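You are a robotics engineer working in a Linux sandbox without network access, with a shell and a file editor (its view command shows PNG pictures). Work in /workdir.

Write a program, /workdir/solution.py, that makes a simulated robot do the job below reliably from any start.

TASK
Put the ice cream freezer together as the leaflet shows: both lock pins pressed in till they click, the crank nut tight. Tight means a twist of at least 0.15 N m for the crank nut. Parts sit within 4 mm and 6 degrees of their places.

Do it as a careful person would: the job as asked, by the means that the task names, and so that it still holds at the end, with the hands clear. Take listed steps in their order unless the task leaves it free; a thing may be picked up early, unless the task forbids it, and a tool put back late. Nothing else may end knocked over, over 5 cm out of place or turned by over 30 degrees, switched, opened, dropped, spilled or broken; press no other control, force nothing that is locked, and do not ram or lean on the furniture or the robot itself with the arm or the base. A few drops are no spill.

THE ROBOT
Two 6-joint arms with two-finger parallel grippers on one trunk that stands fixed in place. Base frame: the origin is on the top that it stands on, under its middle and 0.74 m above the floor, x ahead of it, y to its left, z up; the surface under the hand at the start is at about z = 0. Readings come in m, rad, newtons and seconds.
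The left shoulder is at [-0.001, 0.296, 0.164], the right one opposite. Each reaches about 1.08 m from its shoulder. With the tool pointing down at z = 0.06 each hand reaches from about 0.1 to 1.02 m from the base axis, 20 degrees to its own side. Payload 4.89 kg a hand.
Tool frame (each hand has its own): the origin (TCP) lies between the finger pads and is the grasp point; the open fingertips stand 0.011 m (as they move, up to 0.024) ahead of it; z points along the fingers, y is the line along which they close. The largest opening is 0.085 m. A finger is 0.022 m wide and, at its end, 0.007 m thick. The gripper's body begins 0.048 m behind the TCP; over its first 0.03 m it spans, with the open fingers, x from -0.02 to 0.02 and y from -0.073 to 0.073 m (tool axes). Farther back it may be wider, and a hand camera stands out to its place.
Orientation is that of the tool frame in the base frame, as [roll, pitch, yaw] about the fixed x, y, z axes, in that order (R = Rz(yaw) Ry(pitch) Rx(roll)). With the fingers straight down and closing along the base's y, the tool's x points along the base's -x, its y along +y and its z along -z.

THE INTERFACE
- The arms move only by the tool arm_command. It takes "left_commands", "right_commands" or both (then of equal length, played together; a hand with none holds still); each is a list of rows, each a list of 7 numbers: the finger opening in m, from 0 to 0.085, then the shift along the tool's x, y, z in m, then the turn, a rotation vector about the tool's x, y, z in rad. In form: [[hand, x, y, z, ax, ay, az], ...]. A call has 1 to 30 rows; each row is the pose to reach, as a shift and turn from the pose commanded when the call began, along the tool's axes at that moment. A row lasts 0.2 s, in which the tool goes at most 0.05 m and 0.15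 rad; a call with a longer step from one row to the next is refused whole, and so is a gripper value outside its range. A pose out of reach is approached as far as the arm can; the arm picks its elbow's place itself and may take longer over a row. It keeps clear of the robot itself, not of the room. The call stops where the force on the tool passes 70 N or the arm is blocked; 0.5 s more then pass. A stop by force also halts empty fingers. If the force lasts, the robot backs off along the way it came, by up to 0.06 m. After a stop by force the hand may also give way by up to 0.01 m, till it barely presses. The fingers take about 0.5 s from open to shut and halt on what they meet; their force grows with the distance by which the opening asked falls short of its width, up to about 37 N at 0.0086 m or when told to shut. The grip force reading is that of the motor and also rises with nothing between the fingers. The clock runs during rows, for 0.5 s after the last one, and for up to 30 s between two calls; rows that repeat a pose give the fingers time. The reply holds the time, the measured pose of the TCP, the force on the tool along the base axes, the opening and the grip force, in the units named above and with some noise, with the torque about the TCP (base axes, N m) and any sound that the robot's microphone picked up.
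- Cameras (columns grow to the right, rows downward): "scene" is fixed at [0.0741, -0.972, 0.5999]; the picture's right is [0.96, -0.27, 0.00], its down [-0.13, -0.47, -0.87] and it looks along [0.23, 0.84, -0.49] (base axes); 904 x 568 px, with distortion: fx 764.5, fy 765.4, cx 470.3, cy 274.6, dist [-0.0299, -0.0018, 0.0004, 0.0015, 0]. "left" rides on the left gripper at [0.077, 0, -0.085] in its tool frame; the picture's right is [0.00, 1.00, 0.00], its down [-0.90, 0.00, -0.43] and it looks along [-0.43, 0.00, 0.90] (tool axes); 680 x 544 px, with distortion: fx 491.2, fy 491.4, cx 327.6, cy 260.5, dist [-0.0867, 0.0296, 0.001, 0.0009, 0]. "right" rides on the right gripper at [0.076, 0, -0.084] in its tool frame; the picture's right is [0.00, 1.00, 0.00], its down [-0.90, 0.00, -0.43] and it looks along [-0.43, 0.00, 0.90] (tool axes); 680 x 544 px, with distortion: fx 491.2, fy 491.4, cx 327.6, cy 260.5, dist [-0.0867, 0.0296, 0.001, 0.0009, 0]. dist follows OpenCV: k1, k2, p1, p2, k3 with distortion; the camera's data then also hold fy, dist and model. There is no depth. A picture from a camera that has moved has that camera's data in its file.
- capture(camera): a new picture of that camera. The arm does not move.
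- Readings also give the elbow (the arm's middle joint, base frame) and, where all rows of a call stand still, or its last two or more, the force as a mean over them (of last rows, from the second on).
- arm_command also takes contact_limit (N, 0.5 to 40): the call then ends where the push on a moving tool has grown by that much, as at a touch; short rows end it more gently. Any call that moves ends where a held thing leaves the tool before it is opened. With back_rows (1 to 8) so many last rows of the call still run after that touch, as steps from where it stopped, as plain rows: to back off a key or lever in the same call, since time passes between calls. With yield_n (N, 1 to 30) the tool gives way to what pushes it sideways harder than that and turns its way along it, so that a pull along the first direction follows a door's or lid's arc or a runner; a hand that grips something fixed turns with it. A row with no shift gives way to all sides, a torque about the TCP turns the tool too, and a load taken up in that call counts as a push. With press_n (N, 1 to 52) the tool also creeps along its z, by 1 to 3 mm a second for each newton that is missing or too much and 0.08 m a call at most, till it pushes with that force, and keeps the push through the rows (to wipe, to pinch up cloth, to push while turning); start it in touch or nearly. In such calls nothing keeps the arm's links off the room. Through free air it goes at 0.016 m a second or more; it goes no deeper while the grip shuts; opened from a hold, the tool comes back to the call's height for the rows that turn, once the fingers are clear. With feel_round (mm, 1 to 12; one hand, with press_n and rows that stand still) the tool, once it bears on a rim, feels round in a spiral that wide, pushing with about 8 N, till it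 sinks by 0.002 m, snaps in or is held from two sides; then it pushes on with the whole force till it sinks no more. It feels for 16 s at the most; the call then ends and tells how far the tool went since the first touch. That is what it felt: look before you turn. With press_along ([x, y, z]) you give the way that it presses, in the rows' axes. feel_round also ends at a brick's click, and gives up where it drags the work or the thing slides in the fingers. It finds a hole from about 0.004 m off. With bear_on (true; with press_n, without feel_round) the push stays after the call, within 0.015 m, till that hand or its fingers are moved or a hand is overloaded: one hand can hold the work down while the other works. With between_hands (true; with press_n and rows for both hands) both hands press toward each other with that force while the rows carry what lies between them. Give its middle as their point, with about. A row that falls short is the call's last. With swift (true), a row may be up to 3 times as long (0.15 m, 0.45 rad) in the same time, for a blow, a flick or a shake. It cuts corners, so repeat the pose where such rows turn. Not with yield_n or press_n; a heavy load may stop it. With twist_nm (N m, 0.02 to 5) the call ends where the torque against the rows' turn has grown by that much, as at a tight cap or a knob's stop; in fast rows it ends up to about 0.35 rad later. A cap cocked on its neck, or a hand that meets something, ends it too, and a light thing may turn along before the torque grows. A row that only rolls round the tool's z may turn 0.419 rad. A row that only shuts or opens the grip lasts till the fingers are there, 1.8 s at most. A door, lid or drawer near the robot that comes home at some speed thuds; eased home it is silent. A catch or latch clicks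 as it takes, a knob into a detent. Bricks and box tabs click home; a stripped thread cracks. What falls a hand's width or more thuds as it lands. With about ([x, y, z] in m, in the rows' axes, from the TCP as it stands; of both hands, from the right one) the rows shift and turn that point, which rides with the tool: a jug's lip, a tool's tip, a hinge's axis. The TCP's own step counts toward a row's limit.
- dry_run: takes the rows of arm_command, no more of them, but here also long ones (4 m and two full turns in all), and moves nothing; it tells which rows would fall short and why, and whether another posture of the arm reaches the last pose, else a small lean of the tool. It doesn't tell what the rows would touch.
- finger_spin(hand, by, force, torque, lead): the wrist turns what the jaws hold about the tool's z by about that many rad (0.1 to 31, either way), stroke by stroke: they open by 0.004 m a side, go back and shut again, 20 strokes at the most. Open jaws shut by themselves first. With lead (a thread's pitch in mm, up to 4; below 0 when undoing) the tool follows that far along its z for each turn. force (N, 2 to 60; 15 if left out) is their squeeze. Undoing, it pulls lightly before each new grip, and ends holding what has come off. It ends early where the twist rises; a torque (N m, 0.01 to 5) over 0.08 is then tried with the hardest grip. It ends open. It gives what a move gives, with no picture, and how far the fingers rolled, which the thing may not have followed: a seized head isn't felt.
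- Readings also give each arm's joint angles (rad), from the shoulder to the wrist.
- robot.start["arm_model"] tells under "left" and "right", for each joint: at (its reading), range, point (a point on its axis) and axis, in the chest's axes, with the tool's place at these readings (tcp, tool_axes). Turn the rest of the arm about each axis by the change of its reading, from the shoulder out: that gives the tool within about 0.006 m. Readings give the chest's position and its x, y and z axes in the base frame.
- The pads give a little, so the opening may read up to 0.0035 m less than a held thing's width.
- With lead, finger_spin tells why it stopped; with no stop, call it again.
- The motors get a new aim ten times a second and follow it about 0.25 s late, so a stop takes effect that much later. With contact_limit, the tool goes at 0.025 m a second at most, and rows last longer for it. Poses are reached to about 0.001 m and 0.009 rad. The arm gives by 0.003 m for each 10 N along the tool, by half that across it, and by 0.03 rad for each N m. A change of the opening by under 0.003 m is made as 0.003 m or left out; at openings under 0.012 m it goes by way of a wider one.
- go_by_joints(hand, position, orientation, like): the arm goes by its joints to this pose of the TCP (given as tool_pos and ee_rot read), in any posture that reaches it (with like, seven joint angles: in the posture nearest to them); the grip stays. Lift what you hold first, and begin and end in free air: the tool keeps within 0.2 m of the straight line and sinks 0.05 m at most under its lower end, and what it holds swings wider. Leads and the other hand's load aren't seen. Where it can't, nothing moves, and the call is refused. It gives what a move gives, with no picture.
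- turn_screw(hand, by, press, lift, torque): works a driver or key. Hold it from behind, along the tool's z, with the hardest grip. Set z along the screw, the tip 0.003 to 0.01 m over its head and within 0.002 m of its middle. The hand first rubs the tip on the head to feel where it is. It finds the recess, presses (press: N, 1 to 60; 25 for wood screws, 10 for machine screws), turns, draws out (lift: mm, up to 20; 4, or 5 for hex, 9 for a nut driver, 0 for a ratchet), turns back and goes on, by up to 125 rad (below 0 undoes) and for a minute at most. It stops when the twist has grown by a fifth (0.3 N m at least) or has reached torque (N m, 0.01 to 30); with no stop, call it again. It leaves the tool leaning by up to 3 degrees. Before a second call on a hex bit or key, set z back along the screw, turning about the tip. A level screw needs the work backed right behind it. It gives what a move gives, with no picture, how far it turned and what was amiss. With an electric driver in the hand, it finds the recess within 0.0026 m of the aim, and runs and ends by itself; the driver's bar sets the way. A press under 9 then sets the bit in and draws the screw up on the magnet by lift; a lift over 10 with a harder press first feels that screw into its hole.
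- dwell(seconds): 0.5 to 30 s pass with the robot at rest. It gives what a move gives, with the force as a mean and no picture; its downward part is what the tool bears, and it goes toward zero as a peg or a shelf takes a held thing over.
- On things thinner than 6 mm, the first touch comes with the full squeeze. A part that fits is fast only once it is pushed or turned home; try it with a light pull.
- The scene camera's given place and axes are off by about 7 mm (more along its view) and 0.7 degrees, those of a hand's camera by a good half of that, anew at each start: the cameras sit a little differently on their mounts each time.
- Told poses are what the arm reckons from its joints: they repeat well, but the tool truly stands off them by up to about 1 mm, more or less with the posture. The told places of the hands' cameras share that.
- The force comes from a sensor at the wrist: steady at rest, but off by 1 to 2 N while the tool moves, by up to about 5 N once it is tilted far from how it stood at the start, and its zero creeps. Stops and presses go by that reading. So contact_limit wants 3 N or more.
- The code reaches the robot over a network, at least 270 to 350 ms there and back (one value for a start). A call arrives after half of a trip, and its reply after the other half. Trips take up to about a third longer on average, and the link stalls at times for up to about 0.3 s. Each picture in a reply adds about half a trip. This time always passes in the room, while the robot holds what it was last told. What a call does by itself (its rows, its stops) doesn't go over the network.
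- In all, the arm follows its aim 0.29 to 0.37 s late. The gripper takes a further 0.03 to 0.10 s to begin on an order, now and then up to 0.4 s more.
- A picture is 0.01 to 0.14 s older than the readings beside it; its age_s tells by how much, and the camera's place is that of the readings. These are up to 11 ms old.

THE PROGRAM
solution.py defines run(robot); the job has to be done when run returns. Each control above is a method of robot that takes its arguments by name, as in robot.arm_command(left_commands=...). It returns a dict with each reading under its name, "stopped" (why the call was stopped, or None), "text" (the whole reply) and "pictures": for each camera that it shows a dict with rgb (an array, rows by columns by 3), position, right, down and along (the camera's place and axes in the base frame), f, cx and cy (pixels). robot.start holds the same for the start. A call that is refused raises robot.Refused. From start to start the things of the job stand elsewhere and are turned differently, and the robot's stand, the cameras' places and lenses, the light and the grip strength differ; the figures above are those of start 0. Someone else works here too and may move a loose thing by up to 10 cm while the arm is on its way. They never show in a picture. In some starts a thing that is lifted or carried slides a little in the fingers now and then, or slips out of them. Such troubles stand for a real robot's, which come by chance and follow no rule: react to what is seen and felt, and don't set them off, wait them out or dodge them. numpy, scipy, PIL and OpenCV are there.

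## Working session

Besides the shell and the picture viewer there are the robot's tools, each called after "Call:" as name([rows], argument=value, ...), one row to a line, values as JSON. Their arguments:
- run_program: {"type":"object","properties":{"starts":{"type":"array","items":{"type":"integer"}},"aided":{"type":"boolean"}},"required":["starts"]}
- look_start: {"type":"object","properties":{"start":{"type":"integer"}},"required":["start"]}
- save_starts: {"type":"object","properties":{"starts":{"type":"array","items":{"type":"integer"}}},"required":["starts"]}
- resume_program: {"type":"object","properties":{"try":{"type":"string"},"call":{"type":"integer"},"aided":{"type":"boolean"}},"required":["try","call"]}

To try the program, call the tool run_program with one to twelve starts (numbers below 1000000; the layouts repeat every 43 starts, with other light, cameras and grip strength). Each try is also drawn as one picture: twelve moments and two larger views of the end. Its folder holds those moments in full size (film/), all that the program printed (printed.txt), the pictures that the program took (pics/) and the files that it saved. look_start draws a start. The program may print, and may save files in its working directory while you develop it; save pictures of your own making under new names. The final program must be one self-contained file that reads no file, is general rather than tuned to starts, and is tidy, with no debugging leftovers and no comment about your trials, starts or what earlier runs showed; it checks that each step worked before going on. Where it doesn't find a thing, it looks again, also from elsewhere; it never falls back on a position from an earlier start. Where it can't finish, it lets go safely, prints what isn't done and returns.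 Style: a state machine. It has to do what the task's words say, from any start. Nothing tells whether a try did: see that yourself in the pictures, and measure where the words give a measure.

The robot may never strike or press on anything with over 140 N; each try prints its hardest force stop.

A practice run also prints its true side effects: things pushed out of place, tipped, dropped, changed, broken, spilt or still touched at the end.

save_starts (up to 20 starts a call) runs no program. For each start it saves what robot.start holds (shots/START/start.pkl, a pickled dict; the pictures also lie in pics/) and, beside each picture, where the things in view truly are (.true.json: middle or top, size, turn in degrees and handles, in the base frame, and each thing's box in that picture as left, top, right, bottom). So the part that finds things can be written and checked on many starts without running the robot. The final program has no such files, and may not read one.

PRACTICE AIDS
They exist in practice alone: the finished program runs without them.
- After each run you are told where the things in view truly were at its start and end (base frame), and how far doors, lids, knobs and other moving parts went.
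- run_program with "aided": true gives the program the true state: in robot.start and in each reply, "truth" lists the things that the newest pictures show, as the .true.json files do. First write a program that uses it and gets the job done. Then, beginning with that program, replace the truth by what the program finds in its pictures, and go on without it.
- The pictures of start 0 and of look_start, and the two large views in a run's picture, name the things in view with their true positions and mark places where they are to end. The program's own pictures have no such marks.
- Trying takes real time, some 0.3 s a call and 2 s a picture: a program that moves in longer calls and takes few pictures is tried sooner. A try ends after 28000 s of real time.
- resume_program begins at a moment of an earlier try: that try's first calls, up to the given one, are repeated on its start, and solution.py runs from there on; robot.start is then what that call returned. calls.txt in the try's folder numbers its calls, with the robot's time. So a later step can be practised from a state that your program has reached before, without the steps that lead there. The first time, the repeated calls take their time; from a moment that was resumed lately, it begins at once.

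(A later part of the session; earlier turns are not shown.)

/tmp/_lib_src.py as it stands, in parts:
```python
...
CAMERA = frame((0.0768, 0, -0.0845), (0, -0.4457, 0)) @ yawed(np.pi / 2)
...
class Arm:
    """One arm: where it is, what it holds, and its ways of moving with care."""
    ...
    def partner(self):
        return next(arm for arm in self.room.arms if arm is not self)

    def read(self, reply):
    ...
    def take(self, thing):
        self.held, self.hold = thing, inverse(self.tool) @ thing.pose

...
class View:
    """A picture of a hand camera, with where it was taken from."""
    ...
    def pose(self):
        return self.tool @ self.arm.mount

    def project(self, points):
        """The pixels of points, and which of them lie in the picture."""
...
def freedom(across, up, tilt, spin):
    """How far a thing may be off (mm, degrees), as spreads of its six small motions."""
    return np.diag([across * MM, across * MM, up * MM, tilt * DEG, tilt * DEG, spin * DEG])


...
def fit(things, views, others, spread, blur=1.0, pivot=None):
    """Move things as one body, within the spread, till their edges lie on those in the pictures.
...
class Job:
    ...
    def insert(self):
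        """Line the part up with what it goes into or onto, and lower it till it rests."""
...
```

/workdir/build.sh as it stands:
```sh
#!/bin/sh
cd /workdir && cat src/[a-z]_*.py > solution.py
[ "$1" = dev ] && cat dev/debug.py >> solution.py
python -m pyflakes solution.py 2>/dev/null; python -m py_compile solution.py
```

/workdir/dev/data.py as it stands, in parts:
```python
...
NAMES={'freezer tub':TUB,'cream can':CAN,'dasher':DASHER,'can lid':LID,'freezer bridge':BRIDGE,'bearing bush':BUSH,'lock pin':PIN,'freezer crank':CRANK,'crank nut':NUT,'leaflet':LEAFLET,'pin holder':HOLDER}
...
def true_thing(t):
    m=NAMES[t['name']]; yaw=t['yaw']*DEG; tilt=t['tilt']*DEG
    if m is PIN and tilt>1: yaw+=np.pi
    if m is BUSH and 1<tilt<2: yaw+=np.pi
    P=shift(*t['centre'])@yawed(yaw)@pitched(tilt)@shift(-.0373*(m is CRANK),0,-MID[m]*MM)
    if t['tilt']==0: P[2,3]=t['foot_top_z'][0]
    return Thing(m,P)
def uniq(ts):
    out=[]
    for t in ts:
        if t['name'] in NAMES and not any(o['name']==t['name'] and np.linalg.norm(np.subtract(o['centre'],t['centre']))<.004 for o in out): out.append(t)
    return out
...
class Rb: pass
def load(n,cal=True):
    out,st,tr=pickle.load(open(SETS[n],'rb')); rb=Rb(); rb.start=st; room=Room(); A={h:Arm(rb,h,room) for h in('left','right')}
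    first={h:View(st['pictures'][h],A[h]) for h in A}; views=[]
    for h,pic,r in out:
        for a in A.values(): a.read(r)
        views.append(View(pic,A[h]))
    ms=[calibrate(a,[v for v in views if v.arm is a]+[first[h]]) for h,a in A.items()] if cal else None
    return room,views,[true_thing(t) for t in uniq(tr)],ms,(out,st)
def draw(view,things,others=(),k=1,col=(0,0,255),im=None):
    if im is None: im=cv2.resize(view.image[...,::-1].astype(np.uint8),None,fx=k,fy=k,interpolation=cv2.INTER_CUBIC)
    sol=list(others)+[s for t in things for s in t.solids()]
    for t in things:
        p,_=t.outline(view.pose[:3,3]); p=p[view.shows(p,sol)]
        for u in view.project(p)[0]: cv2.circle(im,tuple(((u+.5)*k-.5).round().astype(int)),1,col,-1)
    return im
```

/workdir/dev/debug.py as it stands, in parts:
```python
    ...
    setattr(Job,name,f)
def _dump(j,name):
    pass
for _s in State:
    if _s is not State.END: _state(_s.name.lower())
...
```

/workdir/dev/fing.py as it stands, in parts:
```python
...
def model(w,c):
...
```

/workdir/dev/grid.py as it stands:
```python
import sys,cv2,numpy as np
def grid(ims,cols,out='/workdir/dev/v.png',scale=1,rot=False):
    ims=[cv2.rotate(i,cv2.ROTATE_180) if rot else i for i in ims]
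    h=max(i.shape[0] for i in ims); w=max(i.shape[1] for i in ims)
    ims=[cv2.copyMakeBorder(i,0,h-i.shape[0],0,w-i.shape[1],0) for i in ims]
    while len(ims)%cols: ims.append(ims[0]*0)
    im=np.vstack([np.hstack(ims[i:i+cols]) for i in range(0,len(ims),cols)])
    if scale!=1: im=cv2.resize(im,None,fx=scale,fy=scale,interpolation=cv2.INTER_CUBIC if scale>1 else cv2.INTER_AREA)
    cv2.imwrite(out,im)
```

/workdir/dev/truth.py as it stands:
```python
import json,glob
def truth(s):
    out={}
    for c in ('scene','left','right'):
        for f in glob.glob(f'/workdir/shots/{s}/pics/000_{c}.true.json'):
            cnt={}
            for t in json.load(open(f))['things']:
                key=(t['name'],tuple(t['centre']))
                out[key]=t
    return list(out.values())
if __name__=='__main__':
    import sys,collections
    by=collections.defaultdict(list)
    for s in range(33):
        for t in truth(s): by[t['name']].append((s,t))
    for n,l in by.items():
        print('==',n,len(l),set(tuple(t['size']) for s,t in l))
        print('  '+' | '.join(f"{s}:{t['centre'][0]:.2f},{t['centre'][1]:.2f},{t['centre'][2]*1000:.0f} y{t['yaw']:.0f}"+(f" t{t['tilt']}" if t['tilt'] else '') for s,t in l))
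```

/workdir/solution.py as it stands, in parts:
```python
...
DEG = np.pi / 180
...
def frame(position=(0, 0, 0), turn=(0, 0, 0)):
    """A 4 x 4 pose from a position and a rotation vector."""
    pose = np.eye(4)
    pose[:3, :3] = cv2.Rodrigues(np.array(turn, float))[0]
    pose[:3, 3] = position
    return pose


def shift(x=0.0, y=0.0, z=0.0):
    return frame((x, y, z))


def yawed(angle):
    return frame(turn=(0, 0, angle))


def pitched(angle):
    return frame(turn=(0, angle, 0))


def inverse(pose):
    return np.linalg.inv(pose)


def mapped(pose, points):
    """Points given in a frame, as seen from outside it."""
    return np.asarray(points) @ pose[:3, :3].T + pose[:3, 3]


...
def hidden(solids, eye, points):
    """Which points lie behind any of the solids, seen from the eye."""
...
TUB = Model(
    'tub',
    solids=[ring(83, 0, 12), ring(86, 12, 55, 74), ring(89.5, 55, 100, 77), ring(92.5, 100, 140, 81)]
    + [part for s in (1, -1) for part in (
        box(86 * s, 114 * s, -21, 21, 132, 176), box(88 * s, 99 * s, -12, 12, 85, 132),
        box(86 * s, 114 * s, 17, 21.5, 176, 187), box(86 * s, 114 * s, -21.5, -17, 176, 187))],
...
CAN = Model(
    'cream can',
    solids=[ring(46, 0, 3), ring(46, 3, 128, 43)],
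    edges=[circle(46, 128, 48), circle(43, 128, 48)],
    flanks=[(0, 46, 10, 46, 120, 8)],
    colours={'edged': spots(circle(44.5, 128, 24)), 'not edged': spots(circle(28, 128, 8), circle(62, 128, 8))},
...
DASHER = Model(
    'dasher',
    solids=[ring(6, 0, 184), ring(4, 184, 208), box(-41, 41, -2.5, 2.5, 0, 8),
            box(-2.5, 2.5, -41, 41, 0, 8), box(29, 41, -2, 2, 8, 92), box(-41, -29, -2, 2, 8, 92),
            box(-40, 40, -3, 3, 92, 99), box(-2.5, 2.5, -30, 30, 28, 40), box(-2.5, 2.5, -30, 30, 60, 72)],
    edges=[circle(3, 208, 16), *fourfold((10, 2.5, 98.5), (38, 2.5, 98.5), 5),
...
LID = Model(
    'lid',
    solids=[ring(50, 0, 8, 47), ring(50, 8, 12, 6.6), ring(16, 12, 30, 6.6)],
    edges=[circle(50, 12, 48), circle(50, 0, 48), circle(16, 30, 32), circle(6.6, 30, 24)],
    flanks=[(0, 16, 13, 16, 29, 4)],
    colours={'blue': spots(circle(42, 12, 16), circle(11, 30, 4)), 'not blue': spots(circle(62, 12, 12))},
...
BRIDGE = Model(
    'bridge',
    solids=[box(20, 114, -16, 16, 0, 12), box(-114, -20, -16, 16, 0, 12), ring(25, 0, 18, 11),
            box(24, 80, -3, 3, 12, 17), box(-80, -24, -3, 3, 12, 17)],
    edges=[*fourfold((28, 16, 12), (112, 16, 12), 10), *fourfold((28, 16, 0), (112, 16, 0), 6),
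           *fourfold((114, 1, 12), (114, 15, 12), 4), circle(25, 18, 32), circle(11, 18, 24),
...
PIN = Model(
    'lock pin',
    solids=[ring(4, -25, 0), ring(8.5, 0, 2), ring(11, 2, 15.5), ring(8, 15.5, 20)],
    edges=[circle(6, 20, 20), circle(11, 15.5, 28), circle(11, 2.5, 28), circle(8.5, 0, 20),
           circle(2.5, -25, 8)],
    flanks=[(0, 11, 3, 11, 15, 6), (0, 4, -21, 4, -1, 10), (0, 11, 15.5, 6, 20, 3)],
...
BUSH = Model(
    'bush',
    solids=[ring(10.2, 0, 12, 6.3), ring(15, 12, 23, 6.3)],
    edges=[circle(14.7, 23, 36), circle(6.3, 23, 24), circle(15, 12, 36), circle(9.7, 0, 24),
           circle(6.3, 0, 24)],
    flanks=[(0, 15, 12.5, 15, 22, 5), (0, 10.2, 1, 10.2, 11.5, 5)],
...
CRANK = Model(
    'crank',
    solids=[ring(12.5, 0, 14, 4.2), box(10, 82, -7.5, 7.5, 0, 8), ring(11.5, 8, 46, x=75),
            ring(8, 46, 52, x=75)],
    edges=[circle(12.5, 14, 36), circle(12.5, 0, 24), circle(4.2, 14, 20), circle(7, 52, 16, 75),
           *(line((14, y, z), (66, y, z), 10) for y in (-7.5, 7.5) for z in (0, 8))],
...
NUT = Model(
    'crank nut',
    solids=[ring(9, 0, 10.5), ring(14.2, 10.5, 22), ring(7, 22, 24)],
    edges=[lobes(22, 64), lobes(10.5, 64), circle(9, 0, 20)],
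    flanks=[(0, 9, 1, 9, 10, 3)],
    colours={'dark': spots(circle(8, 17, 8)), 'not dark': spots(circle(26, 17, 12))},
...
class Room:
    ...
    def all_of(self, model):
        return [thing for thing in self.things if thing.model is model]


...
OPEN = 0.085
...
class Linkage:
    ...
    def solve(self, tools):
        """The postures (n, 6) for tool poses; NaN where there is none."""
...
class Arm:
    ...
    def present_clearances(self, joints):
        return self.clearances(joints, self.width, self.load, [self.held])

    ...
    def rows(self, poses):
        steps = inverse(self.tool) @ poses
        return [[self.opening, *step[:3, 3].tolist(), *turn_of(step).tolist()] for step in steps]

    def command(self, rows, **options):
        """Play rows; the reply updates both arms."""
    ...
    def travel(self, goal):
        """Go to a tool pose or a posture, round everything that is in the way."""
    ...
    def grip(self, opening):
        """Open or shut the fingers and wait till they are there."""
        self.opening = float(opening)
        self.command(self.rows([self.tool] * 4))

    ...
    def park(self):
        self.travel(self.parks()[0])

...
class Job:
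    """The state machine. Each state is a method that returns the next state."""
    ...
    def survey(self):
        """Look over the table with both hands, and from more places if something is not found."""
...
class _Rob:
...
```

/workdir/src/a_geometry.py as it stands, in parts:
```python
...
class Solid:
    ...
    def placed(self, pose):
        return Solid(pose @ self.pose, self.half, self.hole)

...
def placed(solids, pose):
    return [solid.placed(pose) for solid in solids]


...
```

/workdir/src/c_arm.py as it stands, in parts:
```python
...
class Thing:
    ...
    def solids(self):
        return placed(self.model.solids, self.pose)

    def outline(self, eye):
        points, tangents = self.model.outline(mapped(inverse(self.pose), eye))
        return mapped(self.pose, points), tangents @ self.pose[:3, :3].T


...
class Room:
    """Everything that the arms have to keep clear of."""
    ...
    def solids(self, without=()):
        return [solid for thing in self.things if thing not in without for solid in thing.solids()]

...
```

Call:
run_program(starts=[2], aided=true)

```text
start 2: the program ran to its end; ended at 1158 s after 550 calls; force stops 0; side effects: none; picture: runs/025_start2/film.png
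truly, at the start (base frame, m): freezer tub middle [0.323, 0.069, 0.094], turned -92.0 degrees; cream can middle [0.106, 0.054, 0.064], turned -90.0 degrees; dasher middle [0.334, 0.421, 0.104], turned -170.0 degrees; can lid middle [0.426, 0.298, 0.015], turned -88.0 degrees; freezer bridge middle [0.45, -0.225, 0.009], turned -80.0 degrees; bearing bush middle [0.156, -0.112, 0.012], turned -82.0 degrees; freezer crank middle [0.076, -0.171, 0.026], turned -38.0 degrees; lock pin middle [0.223, -0.109, 0.011], turned -33.0 degrees; lock pin middle [0.213, -0.372, 0.011], turned 124.0 degrees; crank nut middle [0.257, -0.25, 0.012], turned -139.0 degrees; leaflet middle [0.63, 0.082, 0.133], turned -92.0 degrees; pin holder middle [0.325, -0.18, 0.015], turned -90.0 degrees
truly, at the end (base frame, m): freezer tub middle [0.323, 0.069, 0.094], turned -92.0 degrees; cream can middle [0.322, 0.071, 0.08], turned -72.0 degrees; dasher middle [0.288, 0.078, 0.152], turned 40.0 degrees; can lid middle [0.426, 0.298, 0.015], turned -88.0 degrees; freezer bridge middle [0.45, -0.225, 0.009], turned -80.0 degrees; bearing bush middle [0.156, -0.112, 0.012], turned -82.0 degrees; freezer crank middle [0.076, -0.171, 0.026], turned -38.0 degrees; lock pin middle [0.223, -0.109, 0.011], turned -33.0 degrees; lock pin middle [0.213, -0.372, 0.011], turned 124.0 degrees; crank nut middle [0.257, -0.25, 0.012], turned -139.0 degrees
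 the commanded
the dasher sticks 77 mm above its place
[insert #87-130 t253 cpu1] 
INSERT: the dasher does not go in
[recover #130-130 t253 cpu0] 
not found: leaflet
not found: leaflet
[survey #130-182 t359 cpu20] 
   #183 sight_held sher:(-21.3,-3.4,-5.9) t1.1/33 y1.6 0.19/73 0.17/77 0.24/73 d[0. 0. 0.] r[ 0.  0. -0.]
[carry #182-183 t359 cpu0] dasher l* 0>0 c0.0 at [0.364 0.405 0.301]
   #188 sight_held sher:(-12.9,12.1,-34.7) t0.3/54 y9.4 0.23/66 0.25/70 0.23/62 d[0. 0. 0.] r[ 0.  0. -0.]
   #190 l {'contact_limit': 5} z242.3 F[-0.4, 0.5, 1.6] Tz0.03 w0.0115  row 3 (left hand): touch; the comman
   #192 l {'contact_limit': 5} z243.1 F[0.1, 0.5, 1.1] Tz0.03 w0.0115  row 3 (left hand): touch; the comman
   #196 confirm sher:(31.8,-6.8,29.8) t0.3/100 y87.4 0.27/87
[set_down #183-196 t389 cpu3] 
SET_DOWN: the dasher did not stay where it was put
[recover #196-198 t392 cpu0] 
not found: dasher
not found: leaflet, dasher
[survey #198-250 t495 cpu21] 
[choose #250-250 t495 cpu0] dasher l* 0>0 c0.0 at [0.32  0.072 0.078]
CHOOSE: the dasher is not found
[recover #250-250 t495 cpu0] 
not found: leaflet, dasher
not found: leaflet, dasher
[survey #250-300 t607 cpu20] 
[choose #300-300 t607 cpu0] dasher l* 0>0 c0.0 at [0.32  0.072 0.078]
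CHOOSE: the dasher is not found
[recover #300-300 t607 cpu0] 
not found: leaflet, dasher
not found: leaflet, dasher
[survey #300-350 t716 cpu19] 
[choose #350-350 t716 cpu0] dasher l* 0>0 c0.0 at [0.32  0.072 0.078]
CHOOSE: the dasher is not found
[recover #350-350 t716 cpu0] 
not found: leaflet, dasher
not found: leaflet, dasher
[survey #350-400 t826 cpu20] 
[choose #400-400 t826 cpu0] dasher l* 0>0 c0.0 at [0.32  0.072 0.078]
CHOOSE: the dasher is not found
[recover #400-400 t826 cpu0] 
not found: leaflet, dasher
not found: leaflet, dasher
[survey #400-450 t936 cpu20] 
[choose #450-450 t936 cpu0] dasher l* 0>0 c0.0 at [0.32  0.072 0.078]
CHOOSE: the dasher is not found
[recover #450-450 t936 cpu0] 
not found: leaflet, dasher
not found: leaflet, dasher
[survey #450-500 t1047 cpu20] 
[choose #500-500 t1047 cpu0] dasher l* 0>0 c0.0 at [0.32  0.072 0.078]
CHOOSE: the dasher is not found
[recover #500-500 t1047 cpu0] 
not found: leaflet, dasher
not found: leaflet, dasher
[survey #500-550 t1158 cpu20] 
[choose #550-550 t1158 cpu0] dasher l* 0>0 c0.0 at [0.32  0.072 0.078]
CHOOSE: the dasher is not found
Not done: dasher, lid, bridge, lock pin, lock pin, bush, crank, crank nut
[give_up #550-550 t1158 cpu0] 
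[finish #550-550 t1158 cpu0]
```

```bash
cd /workdir && head -42 runs/025_start2/printed.txt | cut -c1-170; ls runs/025_start2/pics | grep png | head -24 | tr '\n' ' '
```

```text
[survey #0-26 t43 cpu9] 
[choose #26-26 t43 cpu1] cream can l 0>0 c1.1 at [ 0.107  0.055 -0.001]
   #29 confirm  can:(0.2,0.6,-0.9) t0.0/0 0.92/96
   #33 confirm  can:(0.7,-0.2,-1.0) t0.0/0 0.86/98
[pick #26-43 t77 cpu0] 
   #44 sight_held  can:(0.5,-0.4,-0.6) t0.5/0 0.73/59 0.73/59 0.73/59 d[-0.   1.2 -0.3] r[-0.4  0.2 -0.1]
[carry #43-44 t77 cpu0] cream can l 0>0 c1.1 at [0.108 0.055 0.074]
   #49 sight_freezer tub:(-1.2,1.4,-1.0) t0.0/0 y-0.4 0.81/122
   #52 sight_held  can:(0.1,0.2,-0.5) t0.2/0 0.82/59 0.82/59 0.83/59 d[ 0.   0.2 -0.1] r[-0.1 -0.   0. ]
   #52 sight_freezer tub:(-1.0,1.4,-1.1) t0.0/0 y-0.5 0.69/224
   #62 l {'contact_limit': 6} z145.8 F[0.0, -0.2, -2.1] Tz0.03 w0.0043  row 7 (left hand): touch; the comman
   #66 check_seat  can:(-0.1,0.3,-0.4) t0.1/0 z15.6 0.83/95
cream can: in place
[insert #44-66 t110 cpu1] 
[choose #66-66 t110 cpu0] dasher l 0>0 c0.0 at [0.335 0.422 0.002]
   #71 confirm sher:(-0.4,0.5,-0.2) t0.0/0 y-0.3 0.63/74
   #75 confirm sher:(-0.5,0.1,0.4) t0.0/0 y-1.4 0.65/110
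[pick #66-86 t138 cpu0] 
   #87 sight_held sher:(-3.3,-1.1,0.1) t2.1/0 y-1.0 0.61/78 0.61/78 0.64/80 d[6.1 0.5 0.2] r[-0.2  2.1 -0.5]
[carry #86-87 t138 cpu0] dasher l 0>-2 c0.0 at [0.328 0.419 0.075]
   #92 sight_freezer tub:(-1.2,1.3,-0.8) t0.0/0 y-0.5  can:(-0.6,0.3,-0.1) t0.1/0 0.75/233 0.82/104
   #95 sight_held sher:(-2.6,2.1,0.8) t0.2/2 y-0.7 0.59/78 0.59/78 0.60/73 d[0.1 0.1 0. ] r[0.  0.1 0.1]
   #95 sight_freezer tub:(-1.1,1.4,-0.8) t0.0/0 y-0.4  can:(-0.6,0.6,-0.2) t0.1/0 0.72/477 0.79/186
   #101 l {'contact_limit': 6} z292.3 F[0.2, -0.1, 1.2] Tz0.03 w0.0115  row 16 (left hand): touch; the comma
   #102 l {'press_n': 9, 'feel_round': 4} z292.0 F[-0.1, 1.9, 7.1] Tz-0.04 w0.0115  
the dasher sticks 107 mm above its place
   #106 sight_held sher:(-6.0,5.7,-1.8) t1.9/14 y0.3 0.43/73 0.53/74 0.54/80 d[-6.9  1.1  0.4] r[-0.5 -2.  -2.7]
   #106 sight_freezer tub:(-0.7,1.3,-1.0) t0.0/0 y-0.4  can:(-0.6,0.6,-0.3) t0.1/0 0.64/485 0.58/195
   #112 l {'contact_limit': 6} z306.3 F[0.5, 0.6, -0.3] Tz0.02 w0.0115  row 13 (left hand): touch; the comma
   #113 l {'press_n': 9, 'feel_round': 4} z285.4 F[0.4, 0.8, 0.6] Tz0.03 w0.0115  row 2 (left hand): it sank and bears again, or is held from two sides; the commanded
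   #115 l {'contact_limit': 6} z285.0 F[-0.4, 2.0, 0.8] Tz-0.01 w0.0115  row 3 (left hand): touch; the comman
   #116 l {'press_n': 9, 'feel_round': 4} z278.3 F[0.0, 0.8, 0.2] Tz0.03 w0.0115  row 2 (left hand): it sank and bears again, or is held from two sides; the commanded
the dasher sticks 95 mm above its place
   #119 sight_held sher:(-11.6,10.8,-7.3) t7.6/33 y1.2 0.29/71 0.40/71 0.37/71 d[0. 0. 0.] r[ 0.  0. -0.]
   #119 sight_freezer tub:(-1.0,1.0,-1.1) t0.0/0 y-0.5  can:(-0.8,1.7,-0.2) t0.1/0 0.63/475 0.60/209
   #124 l {'contact_limit': 6} z275.4 F[0.0, 0.3, -1.0] Tz0.01 w0.0115  row 18 (left hand): touch; the comma
   #125 l {'press_n': 9, 'feel_round': 4} z268.3 F[0.1, 0.8, 0.5] Tz0.06 w0.0115  row 2 (left hand): it sank and bears again, or is held from two sides; the commanded
   #127 l {'contact_limit': 6} z268.3 F[0.1, 0.1, -1.2] Tz0.02 w0.0115  row 3 (left hand): touch; the comman
   #128 l {'press_n': 9, 'feel_round': 4} z261.5 F[0.2, 0.0, 1.4] Tz0.01 w0.0115  row 2 (left hand): it sank and bears again, or is held from two sides; the commanded
the dasher sticks 77 mm above its place
[insert #87-130 t253 cpu1] 
INSERT: the dasher does not go in
000_left.png 000_right.png 000_scene.png 008_left.png 012_left.png 015_left.png 021_right.png 025_right.png 028_right.png 035_left.png 040_left.png 054_left.png 060_left.png 063_left.png 080_left.png 086_left.png 091_left.png 105_left.png 111_left.png 114_left.png 127_left.png 143_left.png 162_left.png 165_left.png 
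```

```bash
cd /workdir && df -h . | tail -1; du -sh runs/025_start2; python -c "
import sys; sys.path.insert(0,'dev'); from grid import *
grid([cv2.imread('runs/025_start2/pics/%s_left.png'%n) for n in ('086','091','105','111')],2)"; cat runs/025_start2/pics/105_left.json | head -c 600
```

```text
/dev/vda        252G  2.3G   79G   3% /
69M	runs/025_start2
{"position": [0.2635, 0.3897, 0.3242], "right": [-0.3998, 0.9166, -0.001], "down": [0.8268, 0.3612, 0.4311], "along": [0.3956, 0.1715, -0.9023], "f": 491.2, "cx": 327.6, "cy": 260.5, "fy": 491.4, "dist": [-0.0867, 0.0296, 0.001, 0.0009, 0], "model": "radial", "age_s": 0.019}
```

View /workdir/dev/v.png

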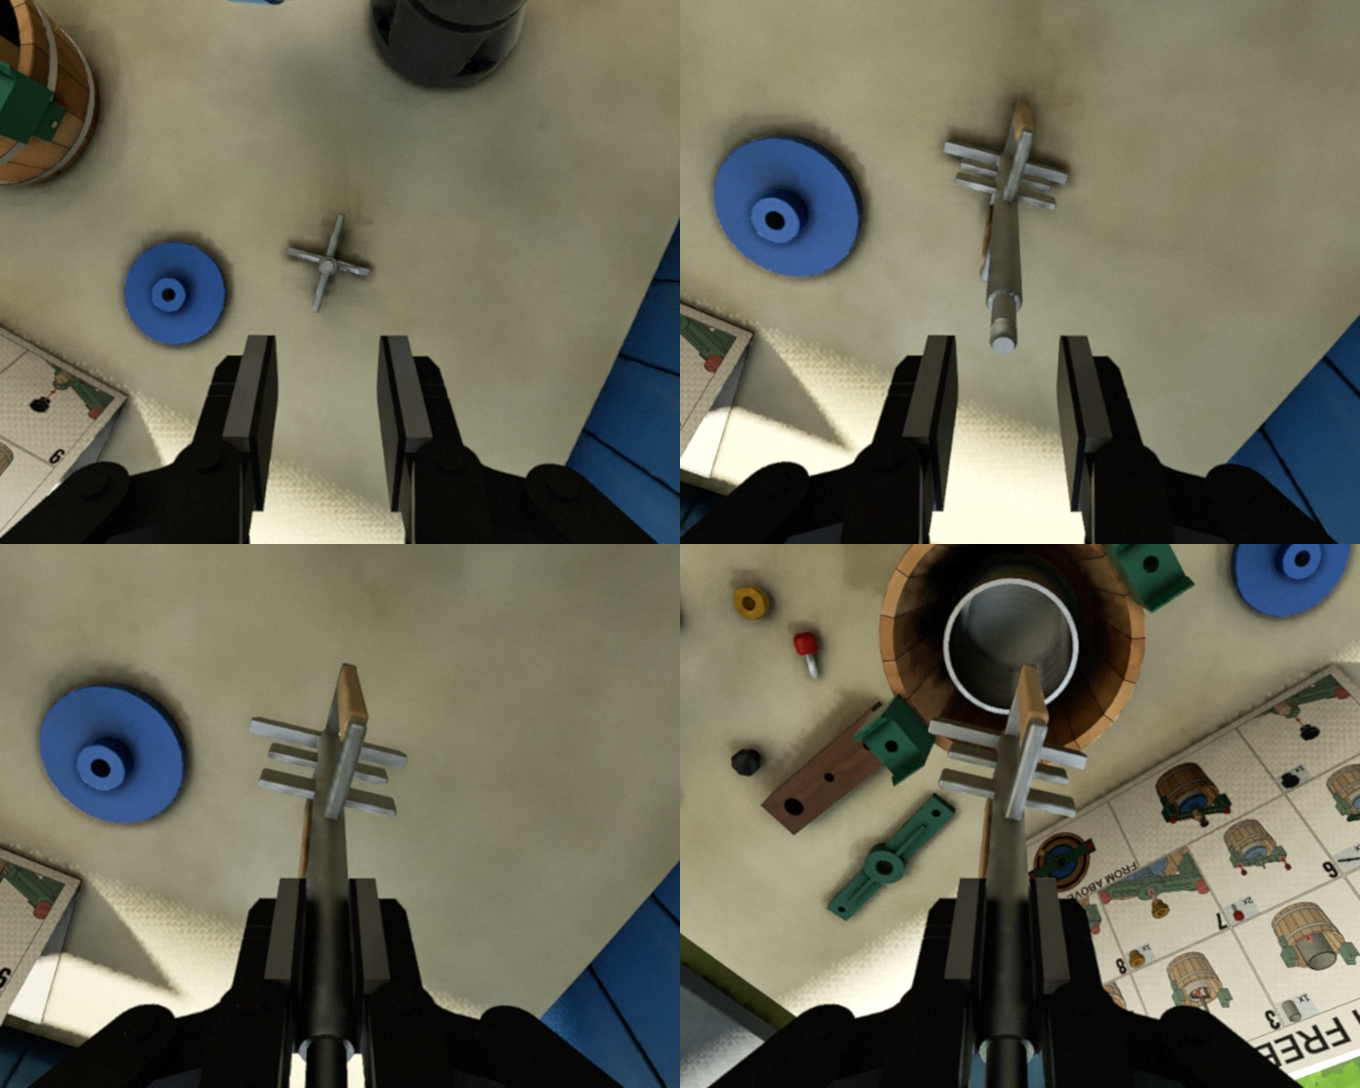

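```bash
cd /workdir && python - <<'EOF'
p='dev/debug.py'; s=open(p).read()
s=s.replace('''def _dump(j,name):
    pass
''','''_LOOKS=[]
def _dump(j,name):
    _pickle.dump(({k:v for k,v in j.robot.start.items() if k!='pictures'},_LOOKS),open('looks.pkl','wb'))
_look=Arm.look
def look(self):
    v=_look(self); R=self.room
    _LOOKS.append(dict(n=self.robot.n,arm=self.name,tool=v.tool,lens=v.lens,dist=v.distortion,mount=self.mount,truth=self.robot.truth,
        arms={a.name:(a.tool,a.joints,a.width) for a in R.arms},held=R.things.index(self.held) if self.held else None,
        things=[(t.model.name,t.pose.copy()) for t in R.things]))
    return v
Arm.look=look
''')
open(p,'w').write(s)
EOF
cat > dev/looks.py <<'EOF'
import sys; sys.path.insert(0,'/workdir/dev')
from data import *
MODELS={m.name:m for m in NAMES.values()}
def looks(run):
    """views of a dev run: dict call number -> (view, room, truth things)"""
    d=glob.glob(f'/workdir/runs/{run}*')[0]; st,L=pickle.load(open(d+'/looks.pkl','rb')); rb=Rb(); rb.start=st
    pics=sorted(glob.glob(d+'/pics/*.png'),key=lambda f:int(os.path.basename(f).split('_')[0])); pics=pics[len(pics)-len(L):]
    mounts={l['arm']:l['mount'] for l in L}; out={}
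    for l,f in zip(L,pics):
        room=Room(); room.unseen=[]; A={h:Arm(rb,h,room) for h in('left','right')}
        for h,a in A.items(): a.tool,a.joints,a.width=l['arms'][h]; a.mount=mounts.get(h,CAMERA)
        room.things=[Thing(MODELS[n],p) for n,p in l['things']]; a=A[l['arm']]
        if l['held'] is not None: a.take(room.things[l['held']])
        v=View.__new__(View); v.arm=a; v.tool=l['tool']; v.lens=l['lens']; v.distortion=l['dist']; v.file=f; v.size=np.array([680,544])
        v.image=cv2.imread(f)[...,::-1].astype(np.float32); v.robot=a.solids(camera=False)+a.partner.solids()+Room.POLE; v.load=placed(a.load,a.tool)
        v.room=room; v.truth=[true_thing(t) for t in uniq(l['truth'])]; v.n=l['n']; out[l['n']]=v
    return out
def crop(v,things,k=3,others=(),size=None,mark=True):
    p=np.vstack([t.outline(v.pose[:3,3])[0] for t in things]); u,ins=v.project(p); u=u[ins]
    lo=np.maximum(u.min(0)-15,0).astype(int); hi=np.minimum(u.max(0)+15,v.size).astype(int)
    if size: k=min(size/(hi-lo).max(),8)
    v=copy.copy(v); v.load=[]
    im=draw(v,things if mark else [],others,k); return im[int(lo[1]*k):int(hi[1]*k),int(lo[0]*k):int(hi[0]*k)]
EOF
python -c "
import sys; sys.path.insert(0,'dev'); from grid import *
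a=cv2.imread('runs/025_start2/pics/105_left.png')[100:360,230:430]; b=cv2.imread('runs/025_start2/pics/091_left.png')[90:360,240:410]
grid([cv2.convertScaleAbs(x,alpha=1.5) for x in (a,b)],2,scale=3.4)"
```

```text
(no output)
```

View /workdir/dev/v.png

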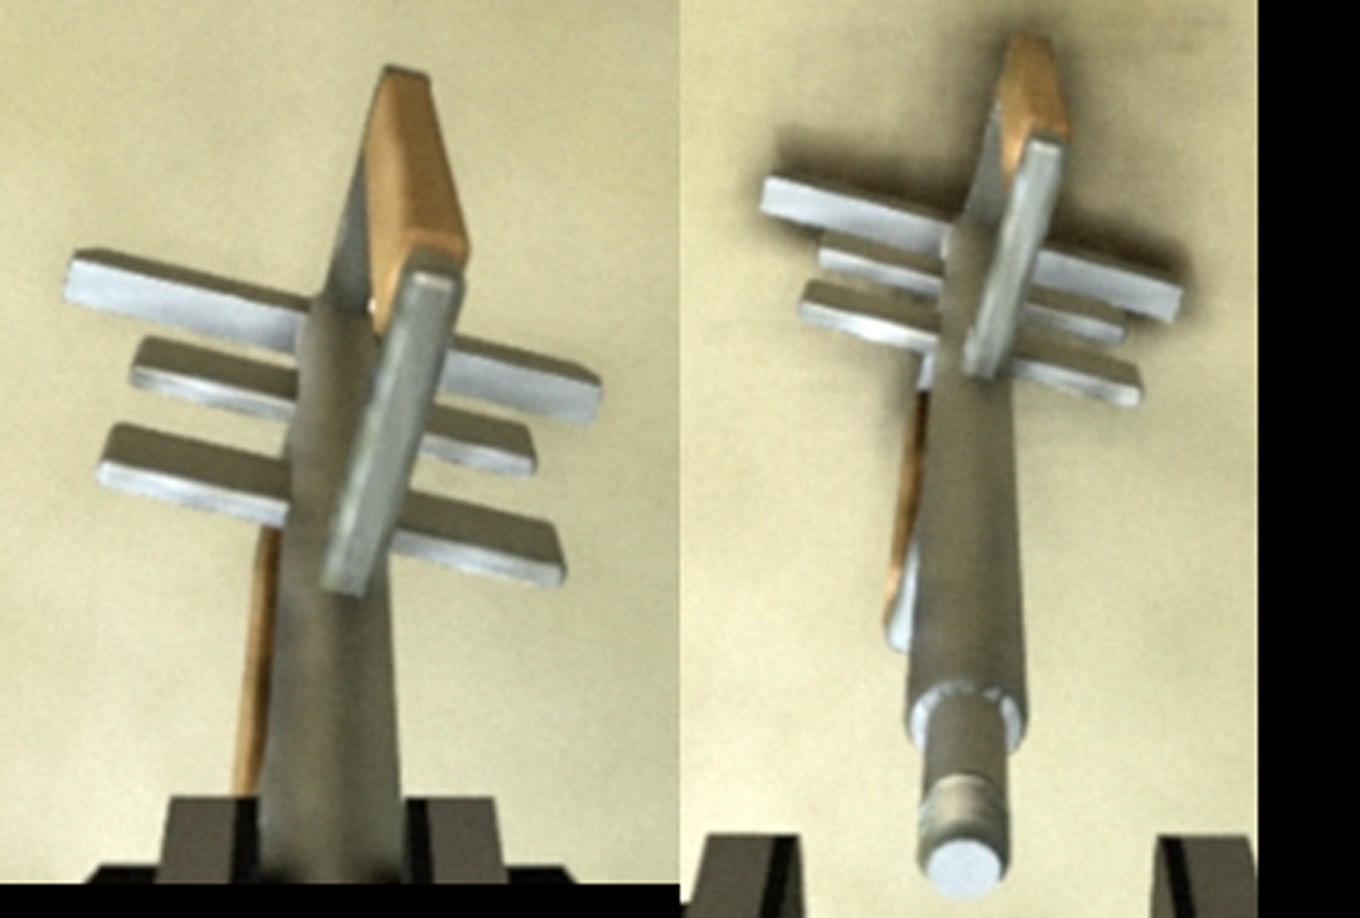

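```bash
cd /workdir && cat > dev/around.py <<'EOF'

def run(robot):
    job=Job(_Rob(robot)); job.survey()
    for model,h,d in ((DASHER,.055,.2),(DASHER,.19,.17),(CAN,.08,.22),(LID,.015,.17),(TUB,.12,.3),(BRIDGE,.01,.24),(PIN,0,.16),(BUSH,.012,.16),(CRANK,.015,.18),(NUT,.012,.16)):
        for th in job.room.all_of(model)[:1]:
            target=mapped(th.pose,(.03*(model is CRANK),0,h)); arm=job.arms[0 if target[1]>0 else 1]; arm.partner.park(); arm.grip(OPEN); got=0
            for way,slant in [(0,0)]+[(w,s) for w in range(10,360,60) for s in ((55,) if w%120==10 else (35,))]:
                eyes=np.array([frame(target)@yawed((way+dw)*DEG)@pitched(sl*DEG)@shift(z=dd)@yawed(yaw*DEG)@pitched(np.pi-10*DEG)@yawed(np.pi/2)
                    for dd in (d,d*1.25) for sl in (slant,slant*.7) for dw in (0,20,-20) for yaw in (0,45,-45,90,-90,135,-135,180)])
                ps=arm.linkage.solve(eyes@inverse(CAMERA)); ok=(arm.present_clearances(ps)>=(.015,0)).all(1)
                for e,p in zip(eyes[ok],ps[ok]):
                    if hidden(job.room.solids([th])+arm.solids(p,camera=False),e[:3,3],target[None])[0]: continue
                    try: arm.travel(p)
                    except NoWay: continue
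                    arm.command(arm.rows([arm.tool]*2)); arm.look(); got+=1; _LOOKS[-1]['of']=model.name; break
            print(model.name,got,job.robot.n)
    _dump(job,'')
EOF
./build.sh dev; cat dev/around.py >> solution.py
```

```text
(no output)
```

Call:
run_program(starts=[68,3], aided=true)

```text
start 68: the program ran to its end; ended at 774 s after 442 calls; force stops 0; side effects: none; picture: runs/026_start68/film.png
truly, at the start (base frame, m): freezer tub middle [0.367, 0.086, 0.094], turned -88.0 degrees; cream can middle [0.534, 0.508, 0.064], turned 146.0 degrees; dasher middle [0.387, 0.39, 0.104], turned -98.0 degrees; can lid middle [0.234, 0.296, 0.015], turned 80.0 degrees; freezer bridge middle [0.499, -0.205, 0.009], turned -73.0 degrees; bearing bush middle [0.294, -0.303, 0.012], turned -10.0 degrees; freezer crank middle [0.28, -0.116, 0.026], turned 165.0 degrees; lock pin middle [0.513, -0.016, 0.011], turned -106.0 degrees; lock pin middle [0.304, -0.441, 0.011], turned 145.0 degrees; crank nut middle [0.152, -0.054, 0.012], turned -142.0 degrees; leaflet middle [0.681, 0.095, 0.133], turned -90.0 degrees; pin holder middle [0.375, -0.18, 0.015], turned -90.0 degrees
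truly, at the end (base frame, m): freezer tub middle [0.367, 0.086, 0.094], turned -88.0 degrees; cream can middle [0.534, 0.508, 0.064], turned 146.0 degrees; dasher middle [0.387, 0.39, 0.104], turned -98.0 degrees; can lid middle [0.234, 0.296, 0.015], turned 80.0 degrees; freezer bridge middle [0.499, -0.205, 0.009], turned -73.0 degrees; freezer crank middle [0.28, -0.116, 0.026], turned 165.0 degrees; lock pin middle [0.513, -0.016, 0.011], turned -106.0 degrees; crank nut middle [0.152, -0.054, 0.012], turned -142.0 degrees; pin holder middle [0.375, -0.18, 0.015], turned -90.0 degrees
not found: leaflet
not found: leaflet
[survey #0-54 t106 cpu23] 
dasher 7 93
dasher 7 124
cream can 7 163
lid 6 204
tub 7 241
bridge 5 278
lock pin 7 313
bush 7 352
crank 7 403
crank nut 7 442

start 3: the program ran to its end; ended at 700 s after 401 calls; force stops 0; side effects: none; picture: runs/026_start3/film.png
truly, at the start (base frame, m): freezer tub middle [0.216, -0.026, 0.094], turned -88.0 degrees; cream can middle [0.436, 0.019, 0.064], turned 29.0 degrees; dasher middle [0.428, 0.288, 0.104], turned 166.0 degrees; can lid middle [0.273, 0.285, 0.015], turned 102.0 degrees; freezer bridge middle [0.551, -0.339, 0.009], turned -148.0 degrees; bearing bush middle [0.49, -0.334, 0.012], turned 40.0 degrees; freezer crank middle [0.179, -0.244, 0.026], turned -1.0 degrees; lock pin middle [0.362, -0.492, 0.011], turned -40.0 degrees; lock pin middle [0.377, -0.092, 0.011], turned 147.0 degrees; crank nut middle [0.234, -0.421, 0.012], turned -42.0 degrees; leaflet middle [0.668, 0.033, 0.133], turned -89.0 degrees; pin holder middle [0.375, -0.28, 0.015], turned -90.0 degrees
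truly, at the end (base frame, m): freezer tub middle [0.216, -0.026, 0.094], turned -88.0 degrees; cream can middle [0.436, 0.019, 0.064], turned 29.0 degrees; dasher middle [0.428, 0.288, 0.104], turned 166.0 degrees; can lid middle [0.273, 0.285, 0.015], turned 102.0 degrees; freezer bridge middle [0.551, -0.339, 0.009], turned -148.0 degrees; bearing bush middle [0.49, -0.334, 0.012], turned 40.0 degrees; freezer crank middle [0.179, -0.244, 0.026], turned -1.0 degrees; lock pin middle [0.377, -0.092, 0.011], turned 147.0 degrees; crank nut middle [0.234, -0.421, 0.012], turned -42.0 degrees; pin holder middle [0.375, -0.28, 0.015], turned -90.0 degrees
not found: leaflet
not found: leaflet
[survey #0-54 t104 cpu23] 
dasher 6 89
dasher 7 122
cream can 6 159
lid 6 194
tub 7 232
bridge 5 261
lock pin 7 296
bush 6 333
crank 6 372
crank nut 6 401
```

```bash
cd /workdir && cat > dev/shape.py <<'EOF'
import sys; sys.path.insert(0,'/workdir/dev')
from looks import *
def sets(model):
    out=[]
    for run in ('026_start68','026_start3'):
        V=looks(run); L=pickle.load(open(f'/workdir/runs/{run}/looks.pkl','rb'))[1]
        vs=[V[l['n']] for l in L if l.get('of')==model.name]; th=vs[0].room.all_of(model)[0]
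        tr=min([t for v in V.values() for t in v.truth if t.model is model],key=lambda t:np.linalg.norm(t.position-th.position))
        out.append((vs,tr,vs[0].room.solids([th])))
    return out
def show(model,pick=None,size=330,cols=4,mark=True,new=None,refit=True,gain=1.2):
    ims=[]
    for vs,tr,others in sets(model):
        th=Thing(new or model,tr.pose.copy()); fit([th],vs,others,freedom(.7,.05,.01,.5))
        for v in vs:
            t=copy.copy(th)
            if refit: fit([t],[v],others,freedom(.4,.3,.01,.1))
            ims.append((v,t,others))
    grid([cv2.convertScaleAbs(crop(v,[t],size=size,others=o,mark=mark),alpha=gain) for i,(v,t,o) in enumerate(ims) if pick is None or i in pick],cols)
if __name__=='__main__':
    m={m.name.split()[-1]:m for m in MODELS.values()}[sys.argv[1]]
    show(m,[int(a) for a in sys.argv[3:]] or None,int(sys.argv[2]),1360//int(sys.argv[2]))
EOF
python dev/shape.py dasher 450 1 2 3 4 5 6
```

```text
(no output)
```

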